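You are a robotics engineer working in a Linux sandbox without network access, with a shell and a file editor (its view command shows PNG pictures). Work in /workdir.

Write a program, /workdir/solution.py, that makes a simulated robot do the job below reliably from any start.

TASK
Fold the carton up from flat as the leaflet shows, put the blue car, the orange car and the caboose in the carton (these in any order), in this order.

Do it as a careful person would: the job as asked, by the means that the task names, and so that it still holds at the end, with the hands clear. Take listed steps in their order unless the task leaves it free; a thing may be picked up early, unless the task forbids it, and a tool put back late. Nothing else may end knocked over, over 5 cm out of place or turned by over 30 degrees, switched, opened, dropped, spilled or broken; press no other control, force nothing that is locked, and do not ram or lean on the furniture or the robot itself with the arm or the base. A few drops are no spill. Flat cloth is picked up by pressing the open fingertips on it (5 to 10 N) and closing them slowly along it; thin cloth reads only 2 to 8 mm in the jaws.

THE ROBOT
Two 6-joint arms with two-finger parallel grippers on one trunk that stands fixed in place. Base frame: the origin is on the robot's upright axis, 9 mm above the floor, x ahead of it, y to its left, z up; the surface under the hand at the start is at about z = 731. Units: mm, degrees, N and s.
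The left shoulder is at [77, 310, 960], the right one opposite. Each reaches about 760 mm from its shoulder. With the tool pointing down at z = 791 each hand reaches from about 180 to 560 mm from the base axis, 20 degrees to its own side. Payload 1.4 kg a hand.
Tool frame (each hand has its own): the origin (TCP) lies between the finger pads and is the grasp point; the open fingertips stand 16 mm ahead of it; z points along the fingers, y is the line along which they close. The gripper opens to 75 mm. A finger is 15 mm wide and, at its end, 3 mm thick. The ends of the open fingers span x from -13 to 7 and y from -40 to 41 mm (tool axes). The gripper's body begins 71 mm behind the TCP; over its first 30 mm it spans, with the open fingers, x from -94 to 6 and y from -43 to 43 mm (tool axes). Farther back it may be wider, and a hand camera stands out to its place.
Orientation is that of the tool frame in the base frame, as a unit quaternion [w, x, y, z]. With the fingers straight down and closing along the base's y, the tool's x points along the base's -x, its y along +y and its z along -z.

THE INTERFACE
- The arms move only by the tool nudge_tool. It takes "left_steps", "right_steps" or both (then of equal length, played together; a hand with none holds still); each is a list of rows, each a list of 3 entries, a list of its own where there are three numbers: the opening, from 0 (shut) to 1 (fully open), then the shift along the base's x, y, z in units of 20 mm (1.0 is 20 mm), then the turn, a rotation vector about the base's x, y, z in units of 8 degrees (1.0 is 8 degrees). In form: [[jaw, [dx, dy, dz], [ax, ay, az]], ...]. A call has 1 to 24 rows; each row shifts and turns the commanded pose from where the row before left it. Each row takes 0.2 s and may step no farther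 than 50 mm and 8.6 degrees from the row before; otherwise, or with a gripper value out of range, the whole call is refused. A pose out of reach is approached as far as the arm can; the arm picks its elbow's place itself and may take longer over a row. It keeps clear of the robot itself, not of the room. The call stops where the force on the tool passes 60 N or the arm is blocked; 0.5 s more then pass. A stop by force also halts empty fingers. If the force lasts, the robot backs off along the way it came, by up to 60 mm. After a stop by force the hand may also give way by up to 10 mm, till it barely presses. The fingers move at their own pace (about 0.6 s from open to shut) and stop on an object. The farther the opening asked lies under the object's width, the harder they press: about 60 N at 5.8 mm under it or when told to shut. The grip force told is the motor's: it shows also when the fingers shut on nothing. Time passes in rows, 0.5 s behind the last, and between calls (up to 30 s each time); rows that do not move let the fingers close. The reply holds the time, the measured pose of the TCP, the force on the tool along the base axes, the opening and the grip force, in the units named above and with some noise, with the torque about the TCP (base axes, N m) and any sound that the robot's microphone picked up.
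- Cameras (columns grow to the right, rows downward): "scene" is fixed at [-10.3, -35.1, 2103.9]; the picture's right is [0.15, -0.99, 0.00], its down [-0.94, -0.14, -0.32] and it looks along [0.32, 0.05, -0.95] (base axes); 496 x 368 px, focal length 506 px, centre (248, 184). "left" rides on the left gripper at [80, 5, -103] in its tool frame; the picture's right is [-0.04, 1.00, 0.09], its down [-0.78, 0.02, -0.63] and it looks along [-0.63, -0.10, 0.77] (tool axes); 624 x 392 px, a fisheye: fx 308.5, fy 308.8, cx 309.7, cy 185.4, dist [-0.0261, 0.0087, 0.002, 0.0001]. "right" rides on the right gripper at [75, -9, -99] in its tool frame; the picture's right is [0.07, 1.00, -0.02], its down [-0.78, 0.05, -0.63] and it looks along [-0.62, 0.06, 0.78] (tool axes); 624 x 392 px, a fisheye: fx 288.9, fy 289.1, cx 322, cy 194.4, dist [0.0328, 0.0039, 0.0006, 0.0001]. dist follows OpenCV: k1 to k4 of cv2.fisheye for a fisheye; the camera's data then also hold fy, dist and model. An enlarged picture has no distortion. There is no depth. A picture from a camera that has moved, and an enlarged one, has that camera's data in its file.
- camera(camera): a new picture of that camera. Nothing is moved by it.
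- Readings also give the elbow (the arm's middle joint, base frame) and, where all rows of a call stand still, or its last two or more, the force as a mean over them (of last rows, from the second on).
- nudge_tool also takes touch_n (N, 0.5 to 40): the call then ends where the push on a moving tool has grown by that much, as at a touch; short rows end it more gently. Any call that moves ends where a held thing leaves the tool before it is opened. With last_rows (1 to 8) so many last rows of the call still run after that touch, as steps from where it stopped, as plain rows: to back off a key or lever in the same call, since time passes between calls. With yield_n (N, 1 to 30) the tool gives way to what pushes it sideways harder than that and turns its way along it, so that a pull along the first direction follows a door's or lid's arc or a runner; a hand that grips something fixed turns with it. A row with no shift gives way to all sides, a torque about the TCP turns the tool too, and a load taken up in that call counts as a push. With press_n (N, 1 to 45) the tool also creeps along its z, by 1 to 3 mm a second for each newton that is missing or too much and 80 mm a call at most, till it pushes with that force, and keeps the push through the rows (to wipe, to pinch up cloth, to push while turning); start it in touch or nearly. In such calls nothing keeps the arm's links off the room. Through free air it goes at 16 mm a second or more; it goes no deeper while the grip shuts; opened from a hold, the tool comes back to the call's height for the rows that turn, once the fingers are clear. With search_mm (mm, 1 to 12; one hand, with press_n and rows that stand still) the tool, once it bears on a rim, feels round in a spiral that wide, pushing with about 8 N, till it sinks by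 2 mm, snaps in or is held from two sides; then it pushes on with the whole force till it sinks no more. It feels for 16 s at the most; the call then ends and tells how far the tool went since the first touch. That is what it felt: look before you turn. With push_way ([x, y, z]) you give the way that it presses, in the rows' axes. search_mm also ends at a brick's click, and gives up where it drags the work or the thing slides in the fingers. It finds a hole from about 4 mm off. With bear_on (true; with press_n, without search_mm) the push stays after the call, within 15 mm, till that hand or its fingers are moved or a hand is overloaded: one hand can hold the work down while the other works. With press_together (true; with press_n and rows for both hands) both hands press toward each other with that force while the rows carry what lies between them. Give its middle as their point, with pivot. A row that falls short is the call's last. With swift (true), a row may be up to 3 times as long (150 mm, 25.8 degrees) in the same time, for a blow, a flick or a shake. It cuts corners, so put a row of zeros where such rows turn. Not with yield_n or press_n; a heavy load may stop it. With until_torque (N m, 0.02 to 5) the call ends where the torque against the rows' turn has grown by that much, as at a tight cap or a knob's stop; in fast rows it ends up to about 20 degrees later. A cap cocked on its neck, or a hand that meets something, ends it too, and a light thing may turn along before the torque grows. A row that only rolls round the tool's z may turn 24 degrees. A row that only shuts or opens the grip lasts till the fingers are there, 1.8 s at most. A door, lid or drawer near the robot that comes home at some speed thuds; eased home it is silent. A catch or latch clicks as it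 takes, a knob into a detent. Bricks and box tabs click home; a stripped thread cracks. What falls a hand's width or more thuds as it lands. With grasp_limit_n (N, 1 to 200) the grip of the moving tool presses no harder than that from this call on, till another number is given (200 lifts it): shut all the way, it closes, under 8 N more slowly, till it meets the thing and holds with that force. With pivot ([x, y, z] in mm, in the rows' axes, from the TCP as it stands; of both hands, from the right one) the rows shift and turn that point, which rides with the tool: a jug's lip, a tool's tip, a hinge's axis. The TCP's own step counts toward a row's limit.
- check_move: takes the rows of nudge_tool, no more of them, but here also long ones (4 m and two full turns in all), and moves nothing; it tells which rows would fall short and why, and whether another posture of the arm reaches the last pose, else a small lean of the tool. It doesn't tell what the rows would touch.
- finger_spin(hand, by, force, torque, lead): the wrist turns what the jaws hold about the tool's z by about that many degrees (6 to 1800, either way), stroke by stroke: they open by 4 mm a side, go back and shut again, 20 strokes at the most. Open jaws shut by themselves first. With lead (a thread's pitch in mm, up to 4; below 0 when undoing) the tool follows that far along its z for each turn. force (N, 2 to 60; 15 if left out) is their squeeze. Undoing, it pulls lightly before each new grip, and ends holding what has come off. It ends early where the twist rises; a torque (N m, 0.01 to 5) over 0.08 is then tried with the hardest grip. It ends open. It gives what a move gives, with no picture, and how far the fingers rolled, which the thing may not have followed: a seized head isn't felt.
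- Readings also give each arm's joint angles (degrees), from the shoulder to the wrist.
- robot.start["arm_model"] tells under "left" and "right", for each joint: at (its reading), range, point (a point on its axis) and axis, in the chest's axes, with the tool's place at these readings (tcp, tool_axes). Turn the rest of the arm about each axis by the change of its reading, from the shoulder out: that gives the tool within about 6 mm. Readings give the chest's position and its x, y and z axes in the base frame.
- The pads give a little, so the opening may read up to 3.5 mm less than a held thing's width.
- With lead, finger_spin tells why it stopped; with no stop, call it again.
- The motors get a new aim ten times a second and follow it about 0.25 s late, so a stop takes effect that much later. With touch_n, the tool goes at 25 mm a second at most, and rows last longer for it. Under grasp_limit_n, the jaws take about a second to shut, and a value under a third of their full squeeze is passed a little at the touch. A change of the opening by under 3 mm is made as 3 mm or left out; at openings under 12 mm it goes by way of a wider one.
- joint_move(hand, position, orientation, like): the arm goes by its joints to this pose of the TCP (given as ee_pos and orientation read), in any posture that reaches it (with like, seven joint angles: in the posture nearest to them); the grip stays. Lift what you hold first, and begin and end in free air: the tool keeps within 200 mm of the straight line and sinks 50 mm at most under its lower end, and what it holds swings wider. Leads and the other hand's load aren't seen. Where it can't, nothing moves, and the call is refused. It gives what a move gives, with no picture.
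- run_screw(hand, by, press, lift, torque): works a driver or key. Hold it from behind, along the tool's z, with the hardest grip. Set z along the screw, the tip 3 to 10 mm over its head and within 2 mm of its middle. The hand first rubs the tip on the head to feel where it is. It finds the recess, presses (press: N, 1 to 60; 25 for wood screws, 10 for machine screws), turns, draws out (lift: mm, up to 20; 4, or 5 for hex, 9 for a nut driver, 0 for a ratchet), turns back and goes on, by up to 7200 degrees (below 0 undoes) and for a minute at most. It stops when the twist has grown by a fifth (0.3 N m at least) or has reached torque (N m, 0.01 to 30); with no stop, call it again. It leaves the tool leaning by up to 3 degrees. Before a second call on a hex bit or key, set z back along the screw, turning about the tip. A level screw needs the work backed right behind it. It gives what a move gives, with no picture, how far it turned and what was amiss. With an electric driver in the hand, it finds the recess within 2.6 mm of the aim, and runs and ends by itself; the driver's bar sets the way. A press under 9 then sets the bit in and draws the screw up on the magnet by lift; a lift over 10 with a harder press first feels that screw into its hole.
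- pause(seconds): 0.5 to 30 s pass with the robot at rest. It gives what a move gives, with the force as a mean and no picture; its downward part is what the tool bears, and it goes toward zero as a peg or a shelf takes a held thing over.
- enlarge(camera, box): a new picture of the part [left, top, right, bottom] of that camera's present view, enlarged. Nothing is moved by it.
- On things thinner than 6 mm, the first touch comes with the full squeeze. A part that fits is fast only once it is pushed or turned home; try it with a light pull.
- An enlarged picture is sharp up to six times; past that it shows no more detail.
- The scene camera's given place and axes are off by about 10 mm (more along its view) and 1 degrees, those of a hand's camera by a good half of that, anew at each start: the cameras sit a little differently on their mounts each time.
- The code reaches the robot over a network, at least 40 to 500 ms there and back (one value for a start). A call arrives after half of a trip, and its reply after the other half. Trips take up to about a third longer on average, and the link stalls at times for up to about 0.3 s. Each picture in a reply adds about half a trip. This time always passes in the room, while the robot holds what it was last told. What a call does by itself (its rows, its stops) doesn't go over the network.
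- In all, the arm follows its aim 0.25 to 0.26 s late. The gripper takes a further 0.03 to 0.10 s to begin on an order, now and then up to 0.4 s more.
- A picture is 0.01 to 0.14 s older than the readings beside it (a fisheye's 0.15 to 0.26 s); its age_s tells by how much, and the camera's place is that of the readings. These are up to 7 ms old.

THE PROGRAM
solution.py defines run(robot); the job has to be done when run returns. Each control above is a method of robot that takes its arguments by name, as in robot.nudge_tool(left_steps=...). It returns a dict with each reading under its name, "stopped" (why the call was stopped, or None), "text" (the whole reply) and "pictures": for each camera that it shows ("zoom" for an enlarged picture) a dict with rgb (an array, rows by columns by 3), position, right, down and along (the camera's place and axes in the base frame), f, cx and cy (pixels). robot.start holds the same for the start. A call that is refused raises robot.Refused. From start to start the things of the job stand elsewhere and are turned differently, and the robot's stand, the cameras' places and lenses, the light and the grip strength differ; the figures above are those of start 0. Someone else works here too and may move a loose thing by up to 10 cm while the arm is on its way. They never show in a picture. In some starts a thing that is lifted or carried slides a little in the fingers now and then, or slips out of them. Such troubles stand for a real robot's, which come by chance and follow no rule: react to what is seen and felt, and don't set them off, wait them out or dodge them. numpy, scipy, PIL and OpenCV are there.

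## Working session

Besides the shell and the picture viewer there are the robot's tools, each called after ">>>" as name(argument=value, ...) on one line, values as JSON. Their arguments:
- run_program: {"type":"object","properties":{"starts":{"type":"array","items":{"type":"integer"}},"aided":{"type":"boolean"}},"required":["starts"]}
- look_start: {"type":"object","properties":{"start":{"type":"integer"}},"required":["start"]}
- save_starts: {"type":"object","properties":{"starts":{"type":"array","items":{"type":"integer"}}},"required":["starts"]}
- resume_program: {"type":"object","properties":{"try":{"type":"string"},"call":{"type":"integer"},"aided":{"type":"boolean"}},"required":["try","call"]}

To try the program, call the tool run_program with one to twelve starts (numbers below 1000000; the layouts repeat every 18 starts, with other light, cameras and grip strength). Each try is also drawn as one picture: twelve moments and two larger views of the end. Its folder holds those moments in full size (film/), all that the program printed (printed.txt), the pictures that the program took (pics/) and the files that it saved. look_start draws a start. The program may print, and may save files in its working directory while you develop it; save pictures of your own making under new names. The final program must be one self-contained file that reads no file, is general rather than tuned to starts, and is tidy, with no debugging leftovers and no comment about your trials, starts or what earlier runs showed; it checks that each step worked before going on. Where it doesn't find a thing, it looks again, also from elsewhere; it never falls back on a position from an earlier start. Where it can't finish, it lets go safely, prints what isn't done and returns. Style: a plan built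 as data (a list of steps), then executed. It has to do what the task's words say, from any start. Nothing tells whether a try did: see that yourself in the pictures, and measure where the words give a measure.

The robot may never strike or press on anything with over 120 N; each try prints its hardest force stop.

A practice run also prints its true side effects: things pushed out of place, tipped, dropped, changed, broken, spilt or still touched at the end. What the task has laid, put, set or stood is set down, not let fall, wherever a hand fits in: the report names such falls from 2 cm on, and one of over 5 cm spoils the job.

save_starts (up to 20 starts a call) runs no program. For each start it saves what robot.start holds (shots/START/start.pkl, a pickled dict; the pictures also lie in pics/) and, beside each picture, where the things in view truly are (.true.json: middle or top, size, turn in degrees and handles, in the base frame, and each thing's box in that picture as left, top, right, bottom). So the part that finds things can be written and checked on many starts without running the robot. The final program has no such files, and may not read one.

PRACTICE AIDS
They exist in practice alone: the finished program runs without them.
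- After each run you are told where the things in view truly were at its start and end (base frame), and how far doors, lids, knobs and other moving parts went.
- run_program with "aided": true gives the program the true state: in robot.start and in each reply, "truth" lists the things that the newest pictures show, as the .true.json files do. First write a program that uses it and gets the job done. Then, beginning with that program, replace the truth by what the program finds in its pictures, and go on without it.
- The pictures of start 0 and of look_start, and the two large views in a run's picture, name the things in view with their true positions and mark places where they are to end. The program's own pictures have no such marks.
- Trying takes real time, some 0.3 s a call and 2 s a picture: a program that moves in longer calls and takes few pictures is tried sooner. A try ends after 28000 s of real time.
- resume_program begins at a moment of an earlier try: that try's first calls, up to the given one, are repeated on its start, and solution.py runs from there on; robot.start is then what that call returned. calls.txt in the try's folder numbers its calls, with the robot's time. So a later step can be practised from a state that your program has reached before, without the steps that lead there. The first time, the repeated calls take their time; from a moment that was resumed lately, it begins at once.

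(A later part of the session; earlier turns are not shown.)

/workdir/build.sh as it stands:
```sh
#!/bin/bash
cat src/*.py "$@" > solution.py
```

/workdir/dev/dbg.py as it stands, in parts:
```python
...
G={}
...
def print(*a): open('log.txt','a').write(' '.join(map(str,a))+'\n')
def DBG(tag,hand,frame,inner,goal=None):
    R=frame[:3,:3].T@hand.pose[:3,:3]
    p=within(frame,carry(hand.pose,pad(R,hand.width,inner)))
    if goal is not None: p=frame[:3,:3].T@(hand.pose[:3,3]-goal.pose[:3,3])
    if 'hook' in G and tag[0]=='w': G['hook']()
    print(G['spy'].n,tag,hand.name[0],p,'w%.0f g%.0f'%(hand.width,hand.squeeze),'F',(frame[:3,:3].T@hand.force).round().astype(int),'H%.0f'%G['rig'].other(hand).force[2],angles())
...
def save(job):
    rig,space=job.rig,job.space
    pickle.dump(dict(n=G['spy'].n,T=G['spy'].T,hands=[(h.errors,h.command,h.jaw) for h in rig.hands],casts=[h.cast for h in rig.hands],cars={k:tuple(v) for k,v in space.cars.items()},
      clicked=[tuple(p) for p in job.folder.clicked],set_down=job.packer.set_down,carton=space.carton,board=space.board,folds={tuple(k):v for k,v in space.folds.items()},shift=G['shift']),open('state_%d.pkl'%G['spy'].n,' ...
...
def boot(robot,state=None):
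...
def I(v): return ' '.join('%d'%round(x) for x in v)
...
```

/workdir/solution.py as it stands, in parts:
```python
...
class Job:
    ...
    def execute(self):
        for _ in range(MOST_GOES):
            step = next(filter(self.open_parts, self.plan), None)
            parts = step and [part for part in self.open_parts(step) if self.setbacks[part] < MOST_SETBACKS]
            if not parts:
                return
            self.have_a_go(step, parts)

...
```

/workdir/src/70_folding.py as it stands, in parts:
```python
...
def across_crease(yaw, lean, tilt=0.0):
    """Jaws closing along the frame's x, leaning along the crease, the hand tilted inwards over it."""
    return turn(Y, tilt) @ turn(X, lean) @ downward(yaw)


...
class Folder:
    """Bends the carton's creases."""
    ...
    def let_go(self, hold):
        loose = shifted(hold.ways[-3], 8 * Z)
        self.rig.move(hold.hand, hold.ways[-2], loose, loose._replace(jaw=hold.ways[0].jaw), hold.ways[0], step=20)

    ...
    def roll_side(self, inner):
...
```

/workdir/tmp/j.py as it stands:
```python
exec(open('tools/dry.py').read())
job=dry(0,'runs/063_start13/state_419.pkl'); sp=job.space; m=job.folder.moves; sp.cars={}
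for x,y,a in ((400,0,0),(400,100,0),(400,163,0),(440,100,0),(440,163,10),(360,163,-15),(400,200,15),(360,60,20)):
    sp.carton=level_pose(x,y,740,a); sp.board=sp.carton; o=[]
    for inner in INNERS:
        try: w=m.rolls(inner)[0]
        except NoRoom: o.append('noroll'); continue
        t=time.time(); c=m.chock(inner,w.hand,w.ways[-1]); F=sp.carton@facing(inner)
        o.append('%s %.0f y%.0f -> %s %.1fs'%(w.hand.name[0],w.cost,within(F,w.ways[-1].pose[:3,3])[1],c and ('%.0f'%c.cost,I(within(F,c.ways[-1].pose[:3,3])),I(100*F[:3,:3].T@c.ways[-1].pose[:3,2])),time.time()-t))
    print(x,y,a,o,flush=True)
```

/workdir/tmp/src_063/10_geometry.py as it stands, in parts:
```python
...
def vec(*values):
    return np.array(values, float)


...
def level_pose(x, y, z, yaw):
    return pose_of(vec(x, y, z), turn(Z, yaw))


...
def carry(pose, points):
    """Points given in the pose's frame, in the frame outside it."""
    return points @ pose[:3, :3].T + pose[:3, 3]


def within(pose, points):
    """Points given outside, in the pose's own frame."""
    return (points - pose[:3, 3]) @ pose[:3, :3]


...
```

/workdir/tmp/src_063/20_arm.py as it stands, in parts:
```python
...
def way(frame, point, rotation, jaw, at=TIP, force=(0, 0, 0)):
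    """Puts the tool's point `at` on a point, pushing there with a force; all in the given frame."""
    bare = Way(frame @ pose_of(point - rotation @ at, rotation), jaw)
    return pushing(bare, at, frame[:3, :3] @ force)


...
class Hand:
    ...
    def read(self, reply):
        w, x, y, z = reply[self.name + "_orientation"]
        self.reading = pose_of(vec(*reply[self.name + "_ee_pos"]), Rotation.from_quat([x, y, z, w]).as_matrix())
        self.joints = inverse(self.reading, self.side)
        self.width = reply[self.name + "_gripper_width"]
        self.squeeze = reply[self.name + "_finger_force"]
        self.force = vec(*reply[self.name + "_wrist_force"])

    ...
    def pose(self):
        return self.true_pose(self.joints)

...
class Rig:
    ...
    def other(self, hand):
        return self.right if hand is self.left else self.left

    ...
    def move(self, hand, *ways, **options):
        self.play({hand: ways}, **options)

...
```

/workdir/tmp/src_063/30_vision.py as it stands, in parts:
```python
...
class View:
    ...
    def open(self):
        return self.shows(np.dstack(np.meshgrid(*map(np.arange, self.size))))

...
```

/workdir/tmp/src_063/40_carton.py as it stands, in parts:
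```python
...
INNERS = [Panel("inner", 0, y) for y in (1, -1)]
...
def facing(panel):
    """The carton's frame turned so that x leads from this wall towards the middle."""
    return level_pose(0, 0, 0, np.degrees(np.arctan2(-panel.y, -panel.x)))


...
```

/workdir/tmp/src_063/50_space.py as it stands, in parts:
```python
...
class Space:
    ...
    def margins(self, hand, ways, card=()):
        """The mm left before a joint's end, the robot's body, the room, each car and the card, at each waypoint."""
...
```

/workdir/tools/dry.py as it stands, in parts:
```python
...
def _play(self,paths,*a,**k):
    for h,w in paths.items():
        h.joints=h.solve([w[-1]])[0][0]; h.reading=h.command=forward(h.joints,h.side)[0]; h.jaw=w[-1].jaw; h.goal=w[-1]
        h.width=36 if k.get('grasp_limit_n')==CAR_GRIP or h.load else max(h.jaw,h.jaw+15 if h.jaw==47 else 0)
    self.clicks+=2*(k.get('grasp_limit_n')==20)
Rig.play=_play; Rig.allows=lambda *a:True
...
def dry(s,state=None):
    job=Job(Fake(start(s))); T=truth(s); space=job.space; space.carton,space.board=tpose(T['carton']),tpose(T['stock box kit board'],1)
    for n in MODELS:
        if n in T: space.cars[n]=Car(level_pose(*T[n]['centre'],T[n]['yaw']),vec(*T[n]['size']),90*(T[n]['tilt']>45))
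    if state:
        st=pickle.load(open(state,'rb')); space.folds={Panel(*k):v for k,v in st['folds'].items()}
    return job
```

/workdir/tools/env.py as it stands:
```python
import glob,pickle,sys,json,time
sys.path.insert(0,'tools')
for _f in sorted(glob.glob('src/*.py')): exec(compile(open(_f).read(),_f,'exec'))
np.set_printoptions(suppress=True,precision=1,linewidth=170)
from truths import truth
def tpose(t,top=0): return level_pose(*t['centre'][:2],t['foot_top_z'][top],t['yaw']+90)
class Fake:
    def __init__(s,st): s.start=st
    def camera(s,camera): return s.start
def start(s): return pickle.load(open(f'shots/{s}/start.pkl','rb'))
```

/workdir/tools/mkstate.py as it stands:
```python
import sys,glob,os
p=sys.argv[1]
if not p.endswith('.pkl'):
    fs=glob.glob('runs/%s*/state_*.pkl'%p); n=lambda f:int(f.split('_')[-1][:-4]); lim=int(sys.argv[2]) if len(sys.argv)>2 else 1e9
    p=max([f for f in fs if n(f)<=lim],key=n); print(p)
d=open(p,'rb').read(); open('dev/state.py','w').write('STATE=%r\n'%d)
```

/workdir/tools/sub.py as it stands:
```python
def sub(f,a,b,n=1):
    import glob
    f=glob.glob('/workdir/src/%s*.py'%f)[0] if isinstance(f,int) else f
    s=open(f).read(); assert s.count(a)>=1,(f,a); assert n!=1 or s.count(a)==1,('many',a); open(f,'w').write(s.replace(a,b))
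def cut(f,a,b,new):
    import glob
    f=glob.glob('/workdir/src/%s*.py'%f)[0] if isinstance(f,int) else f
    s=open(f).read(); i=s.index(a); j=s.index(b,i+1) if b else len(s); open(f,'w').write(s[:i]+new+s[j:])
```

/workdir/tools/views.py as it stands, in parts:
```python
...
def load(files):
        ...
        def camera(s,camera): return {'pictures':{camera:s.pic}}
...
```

```bash
cd /workdir && python3 - <<'E'
exec(open('tools/sub.py').read())
sub('tools/dry.py',"LOG=[]\n","LOG=[]; G={}\ndef I(v): return ' '.join('%d'%round(x) for x in v)\n")
sub('tools/dry.py',"grasp_limit_n')==20","grasp_limit_n')==24")
E
export OMP_NUM_THREADS=1; timeout 500 python3 tmp/j.py; grep -n "" runs/063_start13/log.txt | sed -n '/^[0-9]*:419 /,$p' | cut -d: -f2- | head -90 | cut -c1-170
```

```text
400 0 0 ["l 0 y2 -> ('11', '-87 -42 17', '-64 19 -75') 0.7s", "r 0 y-2 -> ('11', '-87 42 17', '-64 -19 -75') 0.6s"]
400 100 0 ["l 0 y2 -> ('11', '-87 -42 17', '-64 19 -75') 0.5s", "r 0 y-2 -> ('11', '-87 42 17', '-64 -19 -75') 0.7s"]
400 163 0 ["l 0 y2 -> ('11', '-87 -42 17', '-64 19 -75') 0.7s", "r 15 y2 -> ('21', '-89 58 16', '-77 0 -64') 0.7s"]
440 100 0 ["l 0 y2 -> ('11', '-87 -42 17', '-64 19 -75') 0.5s", "r 20 y27 -> ('12', '-87 -15 16', '-62 -37 -69') 0.7s"]
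440 163 10 ['noroll', "r 20 y5 -> ('20', '-86 4 15', '-74 -36 -57') 0.7s"]
360 163 -15 ["l 0 y2 -> ('11', '-87 -42 17', '-64 19 -75') 0.7s", "r 15 y23 -> ('21', '-87 42 17', '-64 -19 -75') 0.6s"]
400 200 15 ['noroll', "r 20 y27 -> ('12', '-87 -15 16', '-62 -37 -69') 0.6s"]
360 60 20 ["l 10 y24 -> ('8', '-88 -22 19', '-50 20 -85') 0.6s", "r 0 y-1 -> ('11', '-87 42 17', '-64 -19 -75') 0.7s"]
419 follow bl[-1 0 -1 y0 r0 L+0] 0.32 of 123 0 5 0
419 t800 r944 c173 LOOK 72 59 79 81 80 84 35 24 35 41 err 0 0 0 0 0 0 1 1 0 0 | -1 0 0
== inner 0 -1 15 sb0
423 hover l sh0.89 [-1.2  1.2  0.5] [0.2 0.1 0.1]
426 hold l [ 5.2  0.7 -1.2] w12 g27 F [-3  0 24] H-3 fw=88 low=22 rfe=79
430 hover r sh0.22 [-0.9 -1.9  0.4] [0.3 0.1 0.2]
431 hoist l [-76.7  74.5   0.7] w10 g23 F [-1  0 27] H0 lfe=80 low=21 rfe=80 row=21
432 under r [ 3.6 -2.6  1.1] w15 g0 F [-6 -7  4] H26 low=23 rfe=81 riw=5 row=26 rwt=63
432 down l [-76.5  74.5   0.8] w10 g24 F [-2 -1 26] H4 
433 w9 r [3.3 6.5 3.2] w62 g0 F [3 6 0] H26 fw=89 low=19 rbe=107 rfe=89 riw=6 row=83 rwt=64
438 hover l sh0.84 [0.8 1.3 0.8] [-0.1 -0.3  0.2]
441 hold l [-6.8  0.8 -4.2] w16 g27 F [ 6  0 21] H0 bw=89 fw=80 lbe=80 low=17 rbe=89 rfe=88 rwt=63
443 w29 r [8.9 5.6 5.9] w15 g48 F [-3 -1  4] H20 bw=90 fw=85 lbe=82 low=16 rbe=90 rfe=90 riw=97 row=90 rwt=74
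444 grip r [   3.  -101.4   32.2] w10 g17 F [  1   1 -11] H23 riw=109 rwt=69 c=(404, 162, 756, -92)
445 seat r [  -4.  -105.1   19. ] w10 g16 F [ 0  1 20] H20 low=17 c=(402, 163, 752, -93)
447 grip r [   0.1 -101.7   33.8] w10 g26 F [ 8 10 -9] H22 bw=89 low=19 c=(401, 163, 756, -93)
448 seat r [  -8.2 -109.9   13.9] w9 g23 F [ 2  3 28] H21 lbe=83 low=20 riw=110 rwt=70 c=(400, 163, 752, -93)
450 grip r [   1.2 -103.3   37.6] w9 g33 F [6 9 0] H21 low=21 riw=111 rwt=69 c=(400, 163, 753, -93)
451 seat r [  -5.9 -110.8   21.4] w9 g32 F [-1  4 47] H20 rwt=70 c=(400, 163, 752, -93)
453 grip r [   2.2 -103.7   37. ] w9 g33 F [ 2  4 -3] H21 low=22 rwt=69
454 seat r [  -5.3 -111.2   21. ] w9 g33 F [-12  -8  46] H21 riw=110 rwt=70
456 off r [   5.1 -101.8   75. ] w22 g0 F [ 1  1 -3] H21 rbe=88 rfe=82 riw=61 row=56 rwt=49
464 t909 r1126 c186 LOOK 80 79 80 81 81 85 54 23 35 108 err 0 -1 0 0 14 0 3 2 -1 -4 | 0 -1 0
== inner 0 1 0 sb0
468 hover r sh0.94 [ 1.5  0.2 -0.1] [-0.4 -0.3 -0.1]
472 hold r [ 2.  -3.4 -1.5] w7 g1 F [ 3  5 13] H2 bw=73 fw=83 rbe=81 rfe=80 row=45 rwt=47 c=(402, 163, 752, -93)
476 hover l sh0.86 [ 0.4 -3.1 -3.1] [-0.2  0.3 -0.1]
478 hoist r [-81.1 -78.2   1.4] w7 g1 F [ 2  3 13] H-2 
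479 under l [ 0.2  3.  -1.4] w13 g0 F [ 7  3 -3] H13 liw=2 low=37 lwt=43
479 down r [-81.  -78.2   1.4] w6 g0 F [ 2  4 13] H-3 
480 w9 l [ 4.  -4.1  3. ] w62 g0 F [0 0 6] H12 fw=82 lbe=92 lfe=88 liw=6 low=81 lwt=59 c=(403, 163, 752, -93)
485 hover r sh0.42 [ 0.1  0.4 -1.7] [-0.1  0.1 -0. ]
490 hold r [-6.7 -8.5 -9.7] w11 g26 F [ 3 -1 24] H4 bw=87 fw=77 lbe=89 lfe=87 lwt=60 row=29
492 w29 l [ 2.4 -4.8 -0.2] w10 g25 F [-2 -1 -1] H25 bw=89 fw=84 lbe=90 lfe=90 liw=109 low=90 lwt=69 rbe=82 row=24
493 grip l [  2.7 108.8  37.8] w9 g30 F [-1 -1  0] H25 liw=111 rbe=83 row=26
494 seat l [ -1.2 109.2  27.9] w9 g29 F [ 1 -2 45] H24 liw=110 lwt=70
496 grip l [  2.5 108.8  37.9] w9 g35 F [-10   0  -1] H25 lwt=69 row=27 c=(403, 163, 753, -93)
497 seat l [ -1.5 109.   27.7] w8 g34 F [ 3  0 48] H23 liw=111 rbe=84 row=28 c=(403, 163, 752, -93)
499 grip l [  2.5 109.1  38.4] w8 g35 F [-7 -1 -2] H24 c=(403, 163, 753, -93)
500 seat l [ -0.7 109.5  28. ] w8 g34 F [-6  0 45] H23 liw=110 lwt=70 row=29 c=(404, 164, 752, -93)
502 grip l [  3.3 109.5  37.9] w9 g30 F [-6  0 -2] H25 liw=111 lwt=69 c=(404, 164, 753, -93)
503 seat l [ -1.  109.5  27.6] w9 g30 F [ 5 -1 48] H22 liw=110 lwt=70 c=(404, 164, 752, -93)
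505 off l [  5.6 111.1  77.8] w22 g0 F [ 0  0 -3] H25 lbe=87 lfe=83 liw=62 low=52 lwt=46 row=30
513 match 2 sh0.83
513 t1013 r1326 c228 LOOK 77 76 82 84 78 84 32 51 107 107 err 0 1 13 0 -1 0 -2 3 -2 4 | -1 2 -1
== inner 0 1 0 sb1
517 hover r sh0.81 [-0.5  0.9 -0. ] [ 0.2 -0.1  0.1]
520 hold r [ 4.5 -1.4 -3.2] w16 g25 F [-3 -4 23] H2 bw=72 fw=86 lfe=81 lwt=45 row=28 c=(402, 164, 752, -94)
524 hover l sh0.57 [-2.6 -2.3 -1.5] [-0.2  0.1  0. ]
526 hoist r [-77.8 -78.1  -0.1] w10 g23 F [-3 -3 22] H-1 fw=87 lbe=81 lfe=82 low=35 rfe=79 row=26
527 under l [-1.7  1.8  0.7] w14 g0 F [ 2  2 -2] H22 
527 down r [-77.8 -78.1  -0.1] w10 g22 F [-4 -3 22] H-2 
528 w9 l [ 0.3 -3.2  1.8] w62 g0 F [1 0 3] H23 lfe=85 liw=59 low=50 lwt=44 rfe=80 row=27 c=(402, 165, 752, -94)
533 hover r sh0.52 [3.8 1.  0.8] [ 0.1 -0.5 -0.4]
538 hold r [ -2.1 -11.9  -6.2] w9 g7 F [-3 -1 17] H2 bw=86 fw=72 lfe=81 low=34 row=32 c=(402, 165, 752, -93)
540 w29 l [ 0.6 -1.1 -0.2] w8 g1 F [ 8 -2 -4] H19 bw=89 lbe=91 lfe=83 liw=104 low=21 lwt=75 row=30
541 grip l [  0.4 107.   36.9] w2 g23 F [-1 -1  0] H18 lbe=90 lfe=81 liw=107 low=18 lwt=72
542 seat l [ -4.5 106.6  25. ] w2 g22 F [-2 -1 34] H18 bw=92 fw=70 low=20 lwt=73 rbe=83 row=0
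544 grip l [  0.2 106.2  36.1] w2 g24 F [-3  1  0] H18 bw=89 lfe=82 low=19 lwt=72 row=14
545 seat l [ -4.6 106.   24.9] w2 g24 F [ 4  0 33] H18 bw=92 fw=68 lfe=81 row=0
547 grip l [  0.  106.5  35.3] w2 g29 F [ 2 -1  0] H19 bw=89 lfe=82 low=18 lwt=71 row=14
548 seat l [ -5.4 106.5  23.1] w2 g30 F [-6 -1 41] H17 bw=92 fw=66 lfe=81 low=19 lwt=72 row=0
550 grip l [ -0.6 106.3  35.7] w2 g35 F [ 8 -1  0] H19 bw=89 lfe=82 liw=106 low=17 lwt=71 row=13
551 seat l [ -5.9 106.   23.3] w2 g35 F [ 0  0 40] H17 bw=92 lfe=81 low=18 lwt=72 row=0
553 off l [  1.9 107.9  75.8] w22 g0 F [ 0  0 -3] H19 bw=90 lbe=95 lfe=88 liw=105 low=27 row=12
561 match 2 sh0.80
568 match 2 sh0.83
568 t1171 r1660 c383 LOOK 65 76 91 96 80 83 13 27 174 107 err 0 1 0 1 0 0 -1 4 -23 1 | -1 -1 0
== inner 0 -1 15 sb1
572 hover l sh0.89 [-1.  -1.9 -0.6] [ 0.2  0.2 -0.1]
576 hold l [-0.7 -1.4 -1.3] w6 g0 F [ 2  2 22] H-1 fw=86 lbe=91 lfe=96 liw=102 low=30 lwt=76 c=(400, 163, 752, -94)
580 hover r sh0.57 [-0.7 -2.1 -0.7] [0.5 0.4 0. ]
582 hoist l [-80.5  76.1  44.3] w2 g29 F [ 1 -1 -4] H2 fw=76 lbe=92 lfe=97 liw=101 c=(395, 164, 773, -94)
583 under r [ 2.2 -4.6 -2.2] w14 g0 F [-5 -7  3] H-2 lwt=75 row=11 c=(394, 168, 774, -94)
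584 down l [-85.6  77.3   3.1] w6 g0 F [ 1  2 21] H2 fw=87 lbe=93 rfe=79 row=21 rwt=48 c=(393, 166, 752, -94)
585 w9 r [ 0.2  3.5 -3.6] w62 g0 F [3 4 1] H23 lfe=98 rbe=84 rfe=80 riw=63 row=0 rwt=50 c=(394, 167, 752, -94)
590 hover l sh0.77 [-1.1 -3.4 -1.9] [-0.8 -0.6  0.2]
595 hold l [-6.9 -0.5 -4.9] w7 g0 F [ 4 -1 17] H1 bw=83 fw=76 lbe=99 lfe=97 liw=100 low=29 rfe=79 riw=62 row=2 rwt=49 c=(391, 165, 752, -93)
597 w29 r [ 1.7 -1.4 -5.1] w7 g0 F [ 4  9 -2] H15 bw=84 rbe=85 rfe=73 row=12 rwt=48
598 grip r [   3.5 -105.6   35.5] w2 g24 F [-4 -5  0] H15 rbe=90 c=(391, 165, 753, -94)
599 seat r [  -7.  -112.6   14.9] w2 g22 F [-3  2 29] H14 bw=90 low=28 c=(391, 165, 752, -94)
601 grip r [   2.7 -106.2   34.3] w2 g25 F [2 2 0] H15 bw=85 liw=99 rbe=89 c=(391, 165, 752, -93)
602 seat r [  -7.7 -112.2   12.7] w2 g26 F [-5 -2 31] H13 bw=91 liw=100 rbe=90
604 grip r [   0.9 -105.5   33.5] w2 g30 F [-1 -2  0] H14 bw=85 lbe=98 liw=99 lwt=74 rbe=89 c=(391, 166, 753, -94)
605 seat r [ -10.2 -114.1   10.7] w2 g26 F [-1  4 34] H14 bw=92 lbe=99 low=27 c=(391, 166, 752, -94)
607 grip r [   1.1 -105.4   32.9] w2 g34 F [-1  1  1] H16 bw=85 lbe=98 c=(390, 166, 753, -94)
608 seat r [ -10.6 -113.3   10.2] w2 g34 F [-8 -4 34] H14 bw=92 lbe=99 c=(390, 166, 752, -94)
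610 off r [   4.7 -100.8   74.7] w22 g0 F [ 0  0 -3] H16 bw=85 lbe=98 rbe=84
618 match 2 sh0.79
625 match 2 sh0.82
```

```bash
cd /workdir && python3 tools/mkstate.py runs/063_start13/state_419.pkl && cat > dev/t5.py <<'E'
def run(robot):
    job=boot(robot,globals().get("STATE")); G['most']=0
    job.plan=job.plan[:4]
    try:
        job.execute()
    except Trouble as e: print("CAN'T",e)
    print('END',G['spy'].n,G['spy'].t)
E
./build.sh dev/dbg.py dev/state.py dev/t5.py && python3 -c "import ast;ast.parse(open('solution.py').read())"
```

```text
(no output)
```

>>> resume_program(try="063_start13", call=419, aided=true)

```text
start 13: the program ran to its end; ended at 904 s after 55 calls; force stops 0; side effects: none; picture: runs/064_start13/film.png
truly, at the start (base frame, mm): carton middle [459.0, 112.0, 752.0], turned -98.0 degrees; blue car middle [526.0, -154.0, 775.0], turned 5.0 degrees; carton inside top [463.0, 112.0, 754.0], turned -98.0 degrees; orange car middle [497.0, -239.0, 776.0], turned 0.0 degrees; caboose middle [529.0, 404.0, 778.0], turned -22.0 degrees; carton left front ear middle [369.0, 271.0, 752.0], turned to 0.0 degrees (shut 90.0, open 0.0); carton front wall middle [348.0, 128.0, 752.0], turned to 0.0 degrees (shut 90.0, open 0.0); carton right front ear middle [330.0, -16.0, 752.0], turned to 0.0 degrees (shut 90.0, open 0.0); carton right inner wall middle [431.0, -94.0, 752.0], turned to 0.0 degrees (shut 90.0, open 0.0); carton right wall top middle [435.0, -61.0, 752.0], turned to 0.0 degrees (shut 90.0, open 0.0); carton left outer wall middle [479.0, 253.0, 752.0], turned to 0.0 degrees (shut 90.0, open 0.0); carton right outer wall middle [440.0, -28.0, 752.0], turned to 0.0 degrees (shut 90.0, open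 0.0); stock box kit board middle [460.0, 118.0, 746.0], turned -81.0 degrees; carton left wall top middle [483.0, 286.0, 752.0], turned to 0.0 degrees (shut 90.0, open 0.0); carton left inner wall middle [488.0, 319.0, 752.0], turned to 0.0 degrees (shut 90.0, open 0.0); carton right back ear middle [549.0, -46.0, 752.0], turned to 0.0 degrees (shut 90.0, open 0.0)
truly, at the end (base frame, mm): carton middle [407.0, 161.0, 752.0], turned -91.0 degrees; blue car middle [527.0, -154.0, 775.0], turned 5.0 degrees; carton inside top [411.0, 161.0, 754.0], turned -91.0 degrees; orange car middle [498.0, -239.0, 776.0], turned 0.0 degrees; caboose middle [529.0, 404.0, 778.0], turned -22.0 degrees; carton right wall top middle [405.0, 53.0, 815.0], turned to 71.9 degrees (shut 90.0, open 0.0); carton right front ear middle [358.0, 54.0, 785.0], turned to 89.7 degrees (shut 90.0, open 0.0); carton right inner wall middle [405.0, 57.0, 786.0], turned to 107.1 degrees (shut 90.0, open 0.0); carton right outer wall middle [405.0, 50.0, 783.0], turned to 89.8 degrees (shut 90.0, open 0.0); carton right back ear middle [453.0, 52.0, 785.0], turned to 89.7 degrees (shut 90.0, open 0.0); carton front wall middle [322.0, 162.0, 783.0], turned to 84.5 degrees (shut 90.0, open 0.0); carton left inner wall middle [409.0, 347.0, 808.0], turned to 0.3 degrees (shut 90.0, open 0.0); stock box kit board middle [460.0, 118.0, 746.0], turned -81.0 degrees; carton left front ear middle [360.0, 275.0, 785.0], turned to 80.4 degrees (shut 90.0, open 0.0); carton back wall middle [491.0, 160.0, 783.0], turned to 84.5 degrees (shut 90.0, open 0.0); carton left wall top middle [409.0, 329.0, 780.0], turned to 35.1 degrees (shut 90.0, open 0.0)
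truly, parts that move: carton left front ear turns from 90 (shut) to 0 (open) degrees: 0 at the start, -2.9 to 111.5 on the way, 80.4 at the end; carton front wall turns from 90 (shut) to 0 (open) degrees: 0 at the start, 0 to 97.4 on the way, 84.5 at the end; carton right front ear turns from 90 (shut) to 0 (open) degrees: 0 at the start, -2.9 to 90 on the way, 89.7 at the end; carton right inner wall turns from 90 (shut) to 0 (open) degrees: 0 at the start, 0 to 111 on the way, 107.1 at the end; carton right wall top turns from 90 (shut) to 0 (open) degrees: 0 at the start, 0 to 77.8 on the way, 71.9 at the end; carton left outer wall turns from 90 (shut) to 0 (open) degrees: 0 at the start, 0 to 65 on the way, 23.2 at the end; carton right outer wall turns from 90 (shut) to 0 (open) degrees: 0 at the start, 0 to 90.4 on the way, 89.8 at the end; carton left wall top turns from 90 (shut) to 0 (open) degrees: 0 at the start, -0.1 to 37.1 on the way, 35.1 at the end
```

```bash
cd /workdir && cut -c1-170 runs/064_start13/log.txt; ls runs/064_start13 runs/064_start13/film
```

```text
== inner 0 -1 15 sb0
425 hover l sh0.87 [-1.2  1.1  0.2] [0.2 0.1 0.1]
428 hold l [ 5.3  1.7 -0.3] w11 g27 F [-3 -2 26] H-2 bw=59 fw=88 lbe=81 lfe=79 low=21 lwt=35 rbe=84 rfe=78 row=35 rwt=41 c=(407, 159, 752, -90)
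432 hover r sh0.21 [-0.6  2.  -0.6] [ 0.2 -0.1  0.2]
435 hoist l [-75.3  75.5   1.8] w10 g20 F [-3 -1 25] H1 lfe=80 rfe=79 row=20
436 under r [ 0.  -3.2 -0. ] w15 g0 F [-6 -6  3] H25 low=23 rfe=80 riw=6 row=24 rwt=65
436 down l [-75.3  75.5   1.8] w10 g21 F [-3  0 25] H3 
437 w9 r [-1.1  3.2  0.2] w62 g0 F [5 3 2] H26 low=20 rbe=108 rfe=89 riw=5 row=84 rwt=63
442 hover l sh0.83 [0.8 0.8 0.9] [-0.  -0.2  0.2]
445 hold l [-6.  -0.1 -4.4] w13 g26 F [ 2  2 22] H1 bw=89 fw=80 low=19 rbe=89 rfe=88 riw=6 c=(407, 159, 752, -91)
447 w29 r [4.1 3.1 1.8] w10 g21 F [6 6 1] H23 bw=90 fw=84 low=15 rbe=90 rfe=90 riw=110 row=90 rwt=69
448 grip r [   0.7 -106.8   41.2] w9 g24 F [-3 -5 -1] H23 lbe=82 riw=111 c=(406, 159, 753, -91)
449 seat r [  -6.3 -113.1   27.1] w9 g24 F [-4 -2 32] H22 c=(406, 159, 752, -91)
455 hover l sh0.89 [-0.8  3.9  0.1] [0.4 0.2 0.2]
458 w1 l [-0.7 -0.3  0.3] w0 g40 F [ 6  2 -3] H25 bw=88 low=23 c=(406, 160, 752, -91)
459 w2 l [-1.3  0.1  5.1] w0 g41 F [-4  1  4] H25 
460 w3 l [-2.3 -0.8  7.8] w0 g40 F [1 8 4] H25 riw=110 rwt=70
461 w4 l [-2.2 -0.5  5.5] w0 g41 F [-4  6  5] H24 
462 w5 l [-1.   1.7 -1.4] w0 g41 F [ 2  3 15] H23 
463 free r [   3.3 -106.6   76. ] w22 g0 F [ 0  1 -3] H14 bw=84 riw=109 rwt=71
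464 top r [  -7.2 -116.4   55. ] w0 g0 F [ 0  0 27] H14 riw=108 c=(406, 159, 752, -91)
465 top r [ -10.4 -118.    48.5] w0 g0 F [ 1  0 33] H14 c=(406, 159, 753, -91)
467 off r [  -1.  -110.6   87.6] w0 g0 F [ 1  1 -5] H-4 lbe=81 riw=107 rwt=72 c=(407, 161, 752, -91)
474 match 2 sh0.88
474 follow ca[4 1 -2 y-1 r0 L-3] 0.34 of 179 -5 0 0
474 t904 r208 c40 LOOK 84 84 80 81 90 90 90 23 35 179 err 0 1 0 0 -7 -7 0 2 -1 -28 | 0 -1 0
== inner 0 1 0 sb0
CAN'T dev stop
END 474 903.8
runs/064_start13:
calls.txt
film
film.png
log.txt
pics
printed.txt
solution.py
state_474.pkl
view_425.pkl
view_432.pkl
view_442.pkl
view_455.pkl
view_472.pkl
view_474.pkl

runs/064_start13/film:
00_0s.png
01_42s.png
02_71s.png
03_107s.png
04_163s.png
05_203s.png
06_300s.png
07_377s.png
08_527s.png
09_732s.png
10_813s.png
11_904s.png
```

```bash
cd /workdir; ls runs/064_start13/pics | tail -20; cat tools/mont.py; python3 -c "
from PIL import Image
import glob
for f in sorted(glob.glob('runs/064_start13/film/*'))[:1]: print(Image.open(f).size)"
```

```text
469_right.json
469_right.png
470_left.json
470_left.png
471_right.json
471_right.png
475_left.json
475_left.png
483_right.json
483_right.png
493_left.json
493_left.png
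507_left.json
507_left.png
525_left.json
525_left.png
527_right.json
527_right.png
import sys
from PIL import Image, ImageDraw
def mont(files,out,cols=2,scale=1.0,label=True):
    ims=[Image.open(f).convert('RGB') for f in files]
    w=int(max(i.width for i in ims)*scale);h=int(max(i.height for i in ims)*scale)
    rows=(len(ims)+cols-1)//cols
    M=Image.new('RGB',(w*cols,h*rows))
    for k,i in enumerate(ims):
        i=i.resize((int(i.width*scale),int(i.height*scale)),Image.LANCZOS)
        if label: ImageDraw.Draw(i).text((3,3),'/'.join(files[k].split('/')[-3:]),fill=(255,255,0))
        M.paste(i,((k%cols)*w,(k//cols)*h))
    M.save(out)
if __name__=='__main__':
    mont(sys.argv[4:],sys.argv[1],int(sys.argv[2]),float(sys.argv[3]))
(640, 400)
```

View /workdir/runs/064_start13/film/11_904s.png

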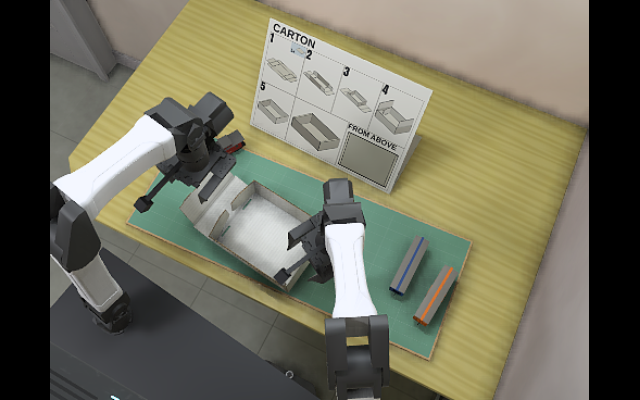

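```bash
cd /workdir && python3 - <<'E'
import pickle,numpy as np
from PIL import Image
ims=[pickle.load(open('runs/064_start13/view_%d.pkl'%n,'rb'))['pic']['rgb'] for n in (432,442,455,472)]
M=np.vstack([np.hstack(ims[:2]),np.hstack(ims[2:])]).astype(float)
Image.fromarray((255*(M/255)**0.6).astype('uint8')).save('tmp/m.png')
E
```

```text
(no output)
```

View /workdir/tmp/m.png

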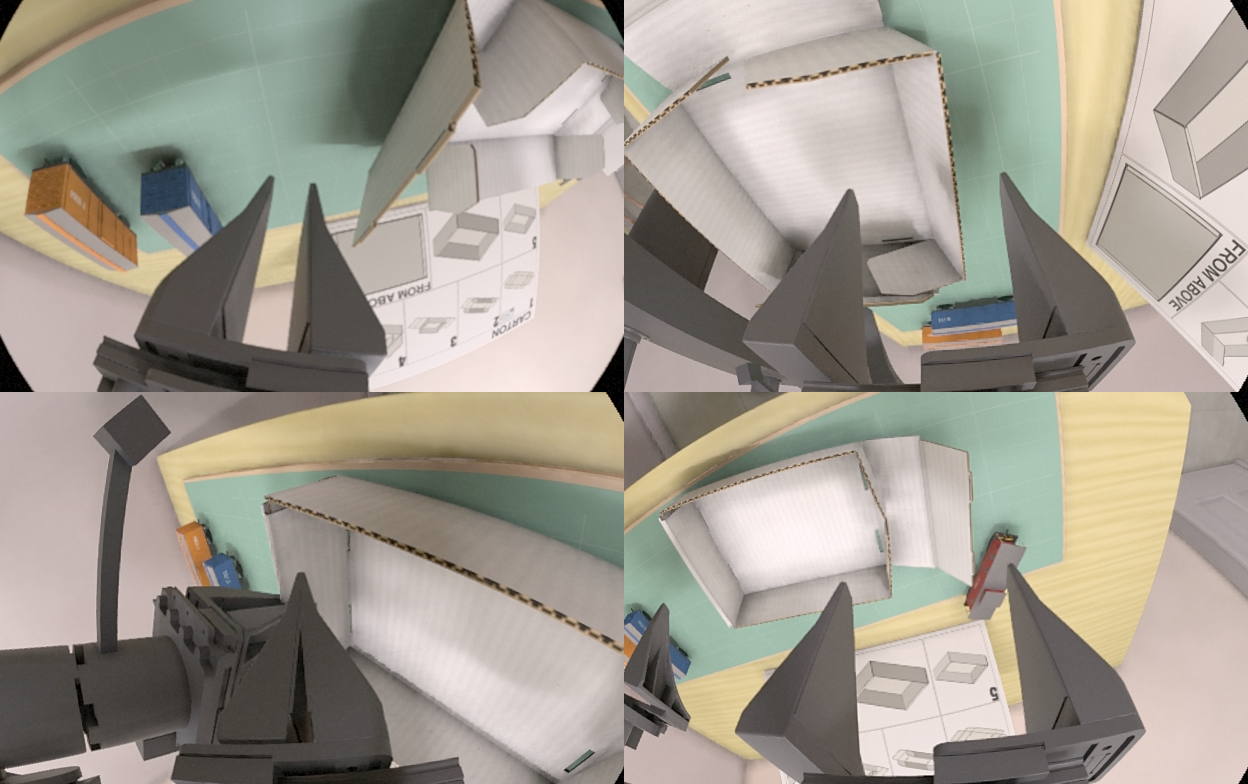

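```bash
cd /workdir && cat > tmp/j.py <<'E'
exec(open('tools/dry.py').read())
job=dry(0,'runs/063_start13/state_419.pkl'); sp=job.space; m=job.folder.moves; sp.cars={}
HEEL=vec(-88,0,-71)
for x,y,a in ((330,0,0),(370,0,0),(400,0,0),(440,0,0),(470,0,0),(400,100,0),(400,163,0),(440,100,0),(440,163,10),(360,163,-15),(400,200,15),(360,60,20),(400,0,20),(400,0,-20)):
    sp.carton=level_pose(x,y,750,a); sp.board=sp.carton; o=[]
    for inner in INNERS:
        F=sp.carton@facing(inner)
        for hand in job.rig.hands:
            r=[]
            for lean in (18,24,30):
                r.append(max(sp.margins(hand,[way(F,vec(-107.5,62*s,z),across_crease(90*s,-lean*s),11,HEEL,-f*Z) for z,f in((66,45),(80,0))]).min() for s in(1,-1)))
            o.append('%+d%s %s'%(inner.y,hand.name[0],I(r)))
    print(x,y,a,o,flush=True)
E
OMP_NUM_THREADS=1 python3 tmp/j.py
```

```text
330 0 0 ['+1l 49 50 51', '+1r -3 -10 -10', '-1l -3 -10 -10', '-1r 49 50 51']
370 0 0 ['+1l 49 50 30', '+1r -19 -23 -24', '-1l -19 -23 -24', '-1r 49 50 30']
400 0 0 ['+1l 49 38 10', '+1r -20 -33 -34', '-1l -20 -33 -34', '-1r 49 38 10']
440 0 0 ['+1l 34 6 -32', '+1r -21 -35 -46', '-1l -21 -35 -46', '-1r 34 6 -32']
470 0 0 ['+1l 9 -49 -65', '+1r -22 -36 -50', '-1l -22 -36 -50', '-1r 9 -49 -65']
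400 100 0 ['+1l 49 50 26', '+1r -14 -15 -16', '-1l 19 -17 -56', '-1r 26 -2 -57']
400 163 0 ['+1l 49 50 30', '+1r -12 -12 -12', '-1l 41 22 -8', '-1r -23 -37 -45']
440 100 0 ['+1l 49 27 -3', '+1r -15 -26 -27', '-1l -27 -42 -57', '-1r -28 -43 -58']
440 163 10 ['+1l 49 46 19', '+1r -18 -32 -46', '-1l 9 -41 -56', '-1r -29 -44 -60']
360 163 -15 ['+1l 49 50 37', '+1r -12 -12 -12', '-1l 49 50 26', '-1r 39 34 30']
400 200 15 ['+1l 49 50 48', '+1r -18 -32 -46', '-1l 43 32 4', '-1r -28 -44 -60']
360 60 20 ['+1l 49 50 51', '+1r -25 -40 -55', '-1l 20 20 22', '-1r 33 -1 -43']
400 0 20 ['+1l 49 50 51', '+1r -29 -45 -60', '-1l 9 15 19', '-1r 29 -7 -60']
400 0 -20 ['+1l 29 -7 -60', '+1r 9 15 19', '-1l -29 -45 -60', '-1r 49 50 51']
```

```bash
cd /workdir && cat > dev/t5.py <<'E'
HEEL=vec(-88,0,-71)
def seat(self,inner,hand,closed,hold=None):
    rig,F=self.rig,self.space.carton@facing(inner)
    s=-np.sign((F[:3,:3].T@closed.pose[:3,:3])[1,0]); x=within(F,closed.pose[:3,3])[0]+1
    W=lambda z,jaw,f=0:way(F,vec(x,62*s,z),across_crease(90*s,-20*s),jaw,HEEL,-f*Z)
    rig.move(hand,*[closed._replace(jaw=14)]*2,W(88,14),*[W(88,0)]*4,step=10,swing=4,grasp_limit_n=12)
    DBG('lean',hand,self.space.carton,0,W(88,0)); self.let_go(hold); save(G['job'])
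    for z in range(84,56,-4):
        rig.move(hand,W(z,0,10),step=4); DBG('z%d'%z,hand,self.space.carton,0,W(z,0))
        if hand.force[2]>26: break
    z=within(F,carry(hand.pose,HEEL))[2]+4
    for f in (25,35,45):
        rig.move(hand,W(z,0,f),step=4); DBG('f%d z%.0f'%(f,z),hand,self.space.carton,0,W(z,0))
    rig.robot.camera(camera=rig.other(hand).name)
    rig.move(hand,W(z+3,0),W(z+3,0),W(z+3,24),W(z+3,24),W(z+80,24),step=20); DBG('off',hand,self.space.carton,0)
Folder.seat_tabs=seat
def run(robot):
    job=boot(robot,globals().get("STATE"))
    job.folder.roll_side(INNERS[0])
E
./build.sh dev/dbg.py dev/state.py dev/t5.py
```

```text
(no output)
```

>>> resume_program(try="063_start13", call=419, aided=true)

```text
start 13: the program crashed; ended at 801 s after 2 calls; force stops 0; side effects: none; picture: runs/065_start13/film.png
truly, at the start (base frame, mm): carton middle [459.0, 112.0, 752.0], turned -98.0 degrees; blue car middle [526.0, -154.0, 775.0], turned 5.0 degrees; carton inside top [463.0, 112.0, 754.0], turned -98.0 degrees; orange car middle [497.0, -239.0, 776.0], turned 0.0 degrees; caboose middle [529.0, 404.0, 778.0], turned -22.0 degrees; carton left front ear middle [369.0, 271.0, 752.0], turned to 0.0 degrees (shut 90.0, open 0.0); carton front wall middle [348.0, 128.0, 752.0], turned to 0.0 degrees (shut 90.0, open 0.0); carton right front ear middle [330.0, -16.0, 752.0], turned to 0.0 degrees (shut 90.0, open 0.0); carton right inner wall middle [431.0, -94.0, 752.0], turned to 0.0 degrees (shut 90.0, open 0.0); carton right wall top middle [435.0, -61.0, 752.0], turned to 0.0 degrees (shut 90.0, open 0.0); carton left outer wall middle [479.0, 253.0, 752.0], turned to 0.0 degrees (shut 90.0, open 0.0); carton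 right outer wall middle [440.0, -28.0, 752.0], turned to 0.0 degrees (shut 90.0, open 0.0); stock box kit board middle [460.0, 118.0, 746.0], turned -81.0 degrees; carton left wall top middle [483.0, 286.0, 752.0], turned to 0.0 degrees (shut 90.0, open 0.0); carton left inner wall middle [488.0, 319.0, 752.0], turned to 0.0 degrees (shut 90.0, open 0.0); carton right back ear middle [549.0, -46.0, 752.0], turned to 0.0 degrees (shut 90.0, open 0.0)
truly, at the end (base frame, mm): carton middle [407.0, 159.0, 752.0], turned -91.0 degrees; blue car middle [527.0, -154.0, 775.0], turned 5.0 degrees; carton inside top [411.0, 159.0, 754.0], turned -91.0 degrees; orange car middle [497.0, -239.0, 776.0], turned 0.0 degrees; caboose middle [529.0, 404.0, 778.0], turned -22.0 degrees; carton right inner wall middle [405.0, -10.0, 823.0], turned to 0.5 degrees (shut 90.0, open 0.0); carton right wall top middle [405.0, -3.0, 791.0], turned to 40.9 degrees (shut 90.0, open 0.0); carton right front ear middle [350.0, 46.0, 792.0], turned to 79.7 degrees (shut 90.0, open 0.0); carton right outer wall middle [405.0, 23.0, 770.0], turned to 34.9 degrees (shut 90.0, open 0.0); carton right back ear middle [471.0, 47.0, 797.0], turned to 83.7 degrees (shut 90.0, open 0.0); carton left inner wall middle [408.0, 345.0, 808.0], turned to 0.3 degrees (shut 90.0, open 0.0); carton left front ear middle [352.0, 274.0, 792.0], turned to 79.4 degrees (shut 90.0, open 0.0); carton left wall top middle [408.0, 328.0, 780.0], turned to 35.1 degrees (shut 90.0, open 0.0); carton left back ear middle [473.0, 272.0, 797.0], turned to 80.8 degrees (shut 90.0, open 0.0); carton left outer wall middle [408.0, 298.0, 765.0], turned to 23.5 degrees (shut 90.0, open 0.0); stock box kit board middle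 [460.0, 118.0, 746.0], turned -81.0 degrees
truly, parts that move: carton left front ear turns from 90 (shut) to 0 (open) degrees: 0 at the start, 0 to 79.4 on the way, 79.4 at the end; carton front wall turns from 90 (shut) to 0 (open) degrees: 0 at the start, 0 to 0 on the way, 0 at the end; carton right front ear turns from 90 (shut) to 0 (open) degrees: 0 at the start, 0 to 79.7 on the way, 79.7 at the end; carton right inner wall turns from 90 (shut) to 0 (open) degrees: 0 at the start, 0 to 0.5 on the way, 0.5 at the end; carton right wall top turns from 90 (shut) to 0 (open) degrees: 0 at the start, 0 to 40.9 on the way, 40.9 at the end; carton left outer wall turns from 90 (shut) to 0 (open) degrees: 0 at the start, 0 to 23.5 on the way, 23.5 at the end; carton right outer wall turns from 90 (shut) to 0 (open) degrees: 0 at the start, 0 to 34.9 on the way, 34.9 at the end; carton left wall top turns from 90 (shut) to 0 (open) degrees: 0 at the start, 0 to 35.1 on the way, 35.1 at the end
Traceback (most recent call last):
  File "solution.py", line 2360, in run
    job.folder.roll_side(INNERS[0])
    ~~~~~~~~~~~~~~~~~~~~^^^^^^^^^^^
  File "solution.py", line 1931, in roll_side
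    work, hold, *further = self.moves.rolls(inner)
                           ~~~~~~~~~~~~~~~~^^^^^^^
  File "solution.py", line 1652, in rolls
    return self.team(ranked, *[lambda hand, wall=wall: self.clamps(hand, [wall], moving) for wall in WALLS])
           ~~~~~~~~~^^^^^^^^^^^^^^^^^^^^^^^^^^^^^^^^^^^^^^^^^^^^^^^^^^^^^^^^^^^^^^^^^^^^^^^^^^^^^^^^^^^^^^^^
  File "solution.py", line 1782, in team
    return best(teams).choice
           ~~~~^^^^^^^
  File "solution.py", line 1135, in best
    raise NoRoom("the hands have no room for it")
<run_path>.NoRoom: the hands have no room for it
```

```bash
cd /workdir && cut -c1-170 runs/065_start13/log.txt
```

```text
cut: runs/065_start13/log.txt: No such file or directory
```

```bash
cd /workdir && python3 tools/mkstate.py runs/064_start13/state_474.pkl && ./build.sh dev/dbg.py dev/state.py dev/t5.py; tail -2 runs/064_start13/calls.txt | cut -c1-100
```

```text
473 903.8 s nudge_tool
474 903.9 s camera
```

>>> resume_program(try="064_start13", call=474, aided=true)

```text
start 13: the program ran to its end; ended at 953 s after 30 calls; force stops 0; side effects: the hand isn't clear of stock box; picture: runs/066_start13/film.png
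truly, at the start (base frame, mm): carton middle [459.0, 112.0, 752.0], turned -98.0 degrees; blue car middle [526.0, -154.0, 775.0], turned 5.0 degrees; carton inside top [463.0, 112.0, 754.0], turned -98.0 degrees; orange car middle [497.0, -239.0, 776.0], turned 0.0 degrees; caboose middle [529.0, 404.0, 778.0], turned -22.0 degrees; carton left front ear middle [369.0, 271.0, 752.0], turned to 0.0 degrees (shut 90.0, open 0.0); carton front wall middle [348.0, 128.0, 752.0], turned to 0.0 degrees (shut 90.0, open 0.0); carton right front ear middle [330.0, -16.0, 752.0], turned to 0.0 degrees (shut 90.0, open 0.0); carton right inner wall middle [431.0, -94.0, 752.0], turned to 0.0 degrees (shut 90.0, open 0.0); carton right wall top middle [435.0, -61.0, 752.0], turned to 0.0 degrees (shut 90.0, open 0.0); carton left outer wall middle [479.0, 253.0, 752.0], turned to 0.0 degrees (shut 90.0, open 0.0); carton right outer wall middle [440.0, -28.0, 752.0], turned to 0.0 degrees (shut 90.0, open 0.0); stock box kit board middle [460.0, 118.0, 746.0], turned -81.0 degrees; carton left wall top middle [483.0, 286.0, 752.0], turned to 0.0 degrees (shut 90.0, open 0.0); carton left inner wall middle [488.0, 319.0, 752.0], turned to 0.0 degrees (shut 90.0, open 0.0); carton right back ear middle [549.0, -46.0, 752.0], turned to 0.0 degrees (shut 90.0, open 0.0)
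truly, at the end (base frame, mm): carton middle [408.0, 165.0, 752.0], turned -91.0 degrees; blue car middle [525.0, -153.0, 775.0], turned 5.0 degrees; carton inside top [412.0, 165.0, 754.0], turned -91.0 degrees; orange car middle [497.0, -238.0, 776.0], turned 0.0 degrees; caboose middle [526.0, 404.0, 778.0], turned -21.0 degrees; carton right front ear middle [360.0, 58.0, 785.0], turned to 89.7 degrees (shut 90.0, open 0.0); carton right inner wall middle [407.0, 61.0, 785.0], turned to 105.1 degrees (shut 90.0, open 0.0); carton right outer wall middle [406.0, 54.0, 783.0], turned to 89.7 degrees (shut 90.0, open 0.0); carton front wall middle [324.0, 166.0, 783.0], turned to 85.6 degrees (shut 90.0, open 0.0); carton right wall top middle [407.0, 58.0, 814.0], turned to 74.0 degrees (shut 90.0, open 0.0); carton left wall top middle [410.0, 273.0, 814.0], turned to 87.8 degrees (shut 90.0, open 0.0); carton left front ear middle [363.0, 274.0, 785.0], turned to 89.6 degrees (shut 90.0, open 0.0); stock box kit board middle [457.0, 119.0, 746.0], turned -81.0 degrees; carton right back ear middle [453.0, 57.0, 785.0], turned to 89.7 degrees (shut 90.0, open 0.0); carton left inner wall middle [410.0, 269.0, 784.0], turned to 91.5 degrees (shut 90.0, open 0.0); carton left outer wall middle [410.0, 276.0, 783.0], turned to 89.5 degrees (shut 90.0, open 0.0)
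truly, parts that move: carton left front ear turns from 90 (shut) to 0 (open) degrees: 0 at the start, 0 to 89.7 on the way, 89.6 at the end; carton front wall turns from 90 (shut) to 0 (open) degrees: 0 at the start, 0 to 88.5 on the way, 85.6 at the end; carton right front ear turns from 90 (shut) to 0 (open) degrees: 0 at the start, 0 to 90 on the way, 89.7 at the end; carton right inner wall turns from 90 (shut) to 0 (open) degrees: 0 at the start, 0 to 111 on the way, 105.1 at the end; carton right wall top turns from 90 (shut) to 0 (open) degrees: 0 at the start, 0 to 77.8 on the way, 74 at the end; carton left outer wall turns from 90 (shut) to 0 (open) degrees: 0 at the start, 0 to 89.9 on the way, 89.5 at the end; carton right outer wall turns from 90 (shut) to 0 (open) degrees: 0 at the start, 0 to 90.4 on the way, 89.7 at the end; carton left wall top turns from 90 (shut) to 0 (open) degrees: 0 at the start, 0 to 88.9 on the way, 87.8 at the end
```

```bash
cd /workdir && cut -c1-170 runs/066_start13/log.txt
```

```text
480 hover r sh0.75 [ 1.5 -3.  -1.5] [-0.2  0.  -0.3]
485 hold r [ -1.4  -8.3 -13.2] w0 g44 F [ 1  3 31] H-1 bw=84 fw=84 lbe=81 lfe=80 low=23 lwt=35 rbe=90 rfe=90 riw=106 row=90 rwt=72 c=(407, 161, 752, -91)
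489 hover l sh0.92 [ 2.1 -4.7 -2. ] [ 0.4  0.2 -0.2]
490 hoist r [-43.4 -55.6  -8.8] w0 g44 F [ 1  2 32] H1 rwt=73
491 under l [-0.7  2.7 -4.2] w14 g0 F [ 7  3 -2] H30 liw=2 low=36 lwt=42
491 down r [-43.4 -55.6  -8.8] w0 g43 F [ 1  1 30] H-2 
492 w9 l [ 2.4 -4.3  1.5] w62 g0 F [ 0 -1  4] H32 lbe=88 lfe=88 liw=5 low=80 lwt=61 riw=107 rwt=72
494 w29 l [ 0.9 -5.4 -1.8] w13 g46 F [ 7 -1 -1] H33 fw=86 lbe=90 lfe=90 liw=103 low=90 lwt=71 riw=106 rwt=73
495 lean l [ 5.1 -3.4 -1.3] w10 g14 F [-7  0  1] H33 liw=109 lwt=69
497 z84 l [ 3.9 -2.6  1.6] w10 g15 F [ 3 -1 15] H-4 rwt=74 c=(406, 161, 753, -91)
498 z80 l [ 1.7 -2.   4.2] w10 g14 F [ 5 -3 21] H-4 riw=105
499 z76 l [ 1.3 -2.6  7.5] w10 g14 F [14 -1 27] H-3 liw=110
500 f25 z88 l [ 0.7 -2.8 -4. ] w9 g14 F [ 7 -1 22] H-3 
501 f35 z88 l [-0.1 -3.1 -5.7] w10 g14 F [ 8  1 28] H-3 
  ! 502 heard: click, click
502 f45 z88 l [ -6.5  -2.9 -13.3] w11 g0 F [ 3  0 16] H-3 liw=91 lwt=88 c=(401, 162, 752, -90)
504 off l [-41.1 110.5 109. ] w24 g0 F [ 2  0 -4] H-3 liw=92 c=(408, 165, 752, -91)
```

```bash
cd /workdir && python3 - <<'E'
exec(open('tools/sub.py').read())
cut('dev/t5.py',"    rig.move(hand,*[closed","    rig.robot.camera",'''    rig.move(hand,*[closed._replace(jaw=14)]*2,W(86,14),*[W(86,10)]*3,step=10,swing=4,grasp_limit_n=50)
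    DBG('lean',hand,self.space.carton,0,W(86,0)); self.let_go(hold); save(G['job'])
    for z in range(83,50,-3):
        rig.move(hand,W(z,10,8),step=4); DBG('z%d w%.1f'%(z,hand.width),hand,self.space.carton,0,W(z,0)); print('   heel',within(self.space.carton,carry(hand.pose,HEEL)))
        if hand.force[2]>40: break
    z=within(F,carry(hand.pose,HEEL))[2]+4
''')
sub('dev/t5.py',"W(z+3,0),W(z+3,0)","W(z+3,10),W(z+3,10)")
E
./build.sh dev/dbg.py dev/state.py dev/t5.py
```

```text
(no output)
```

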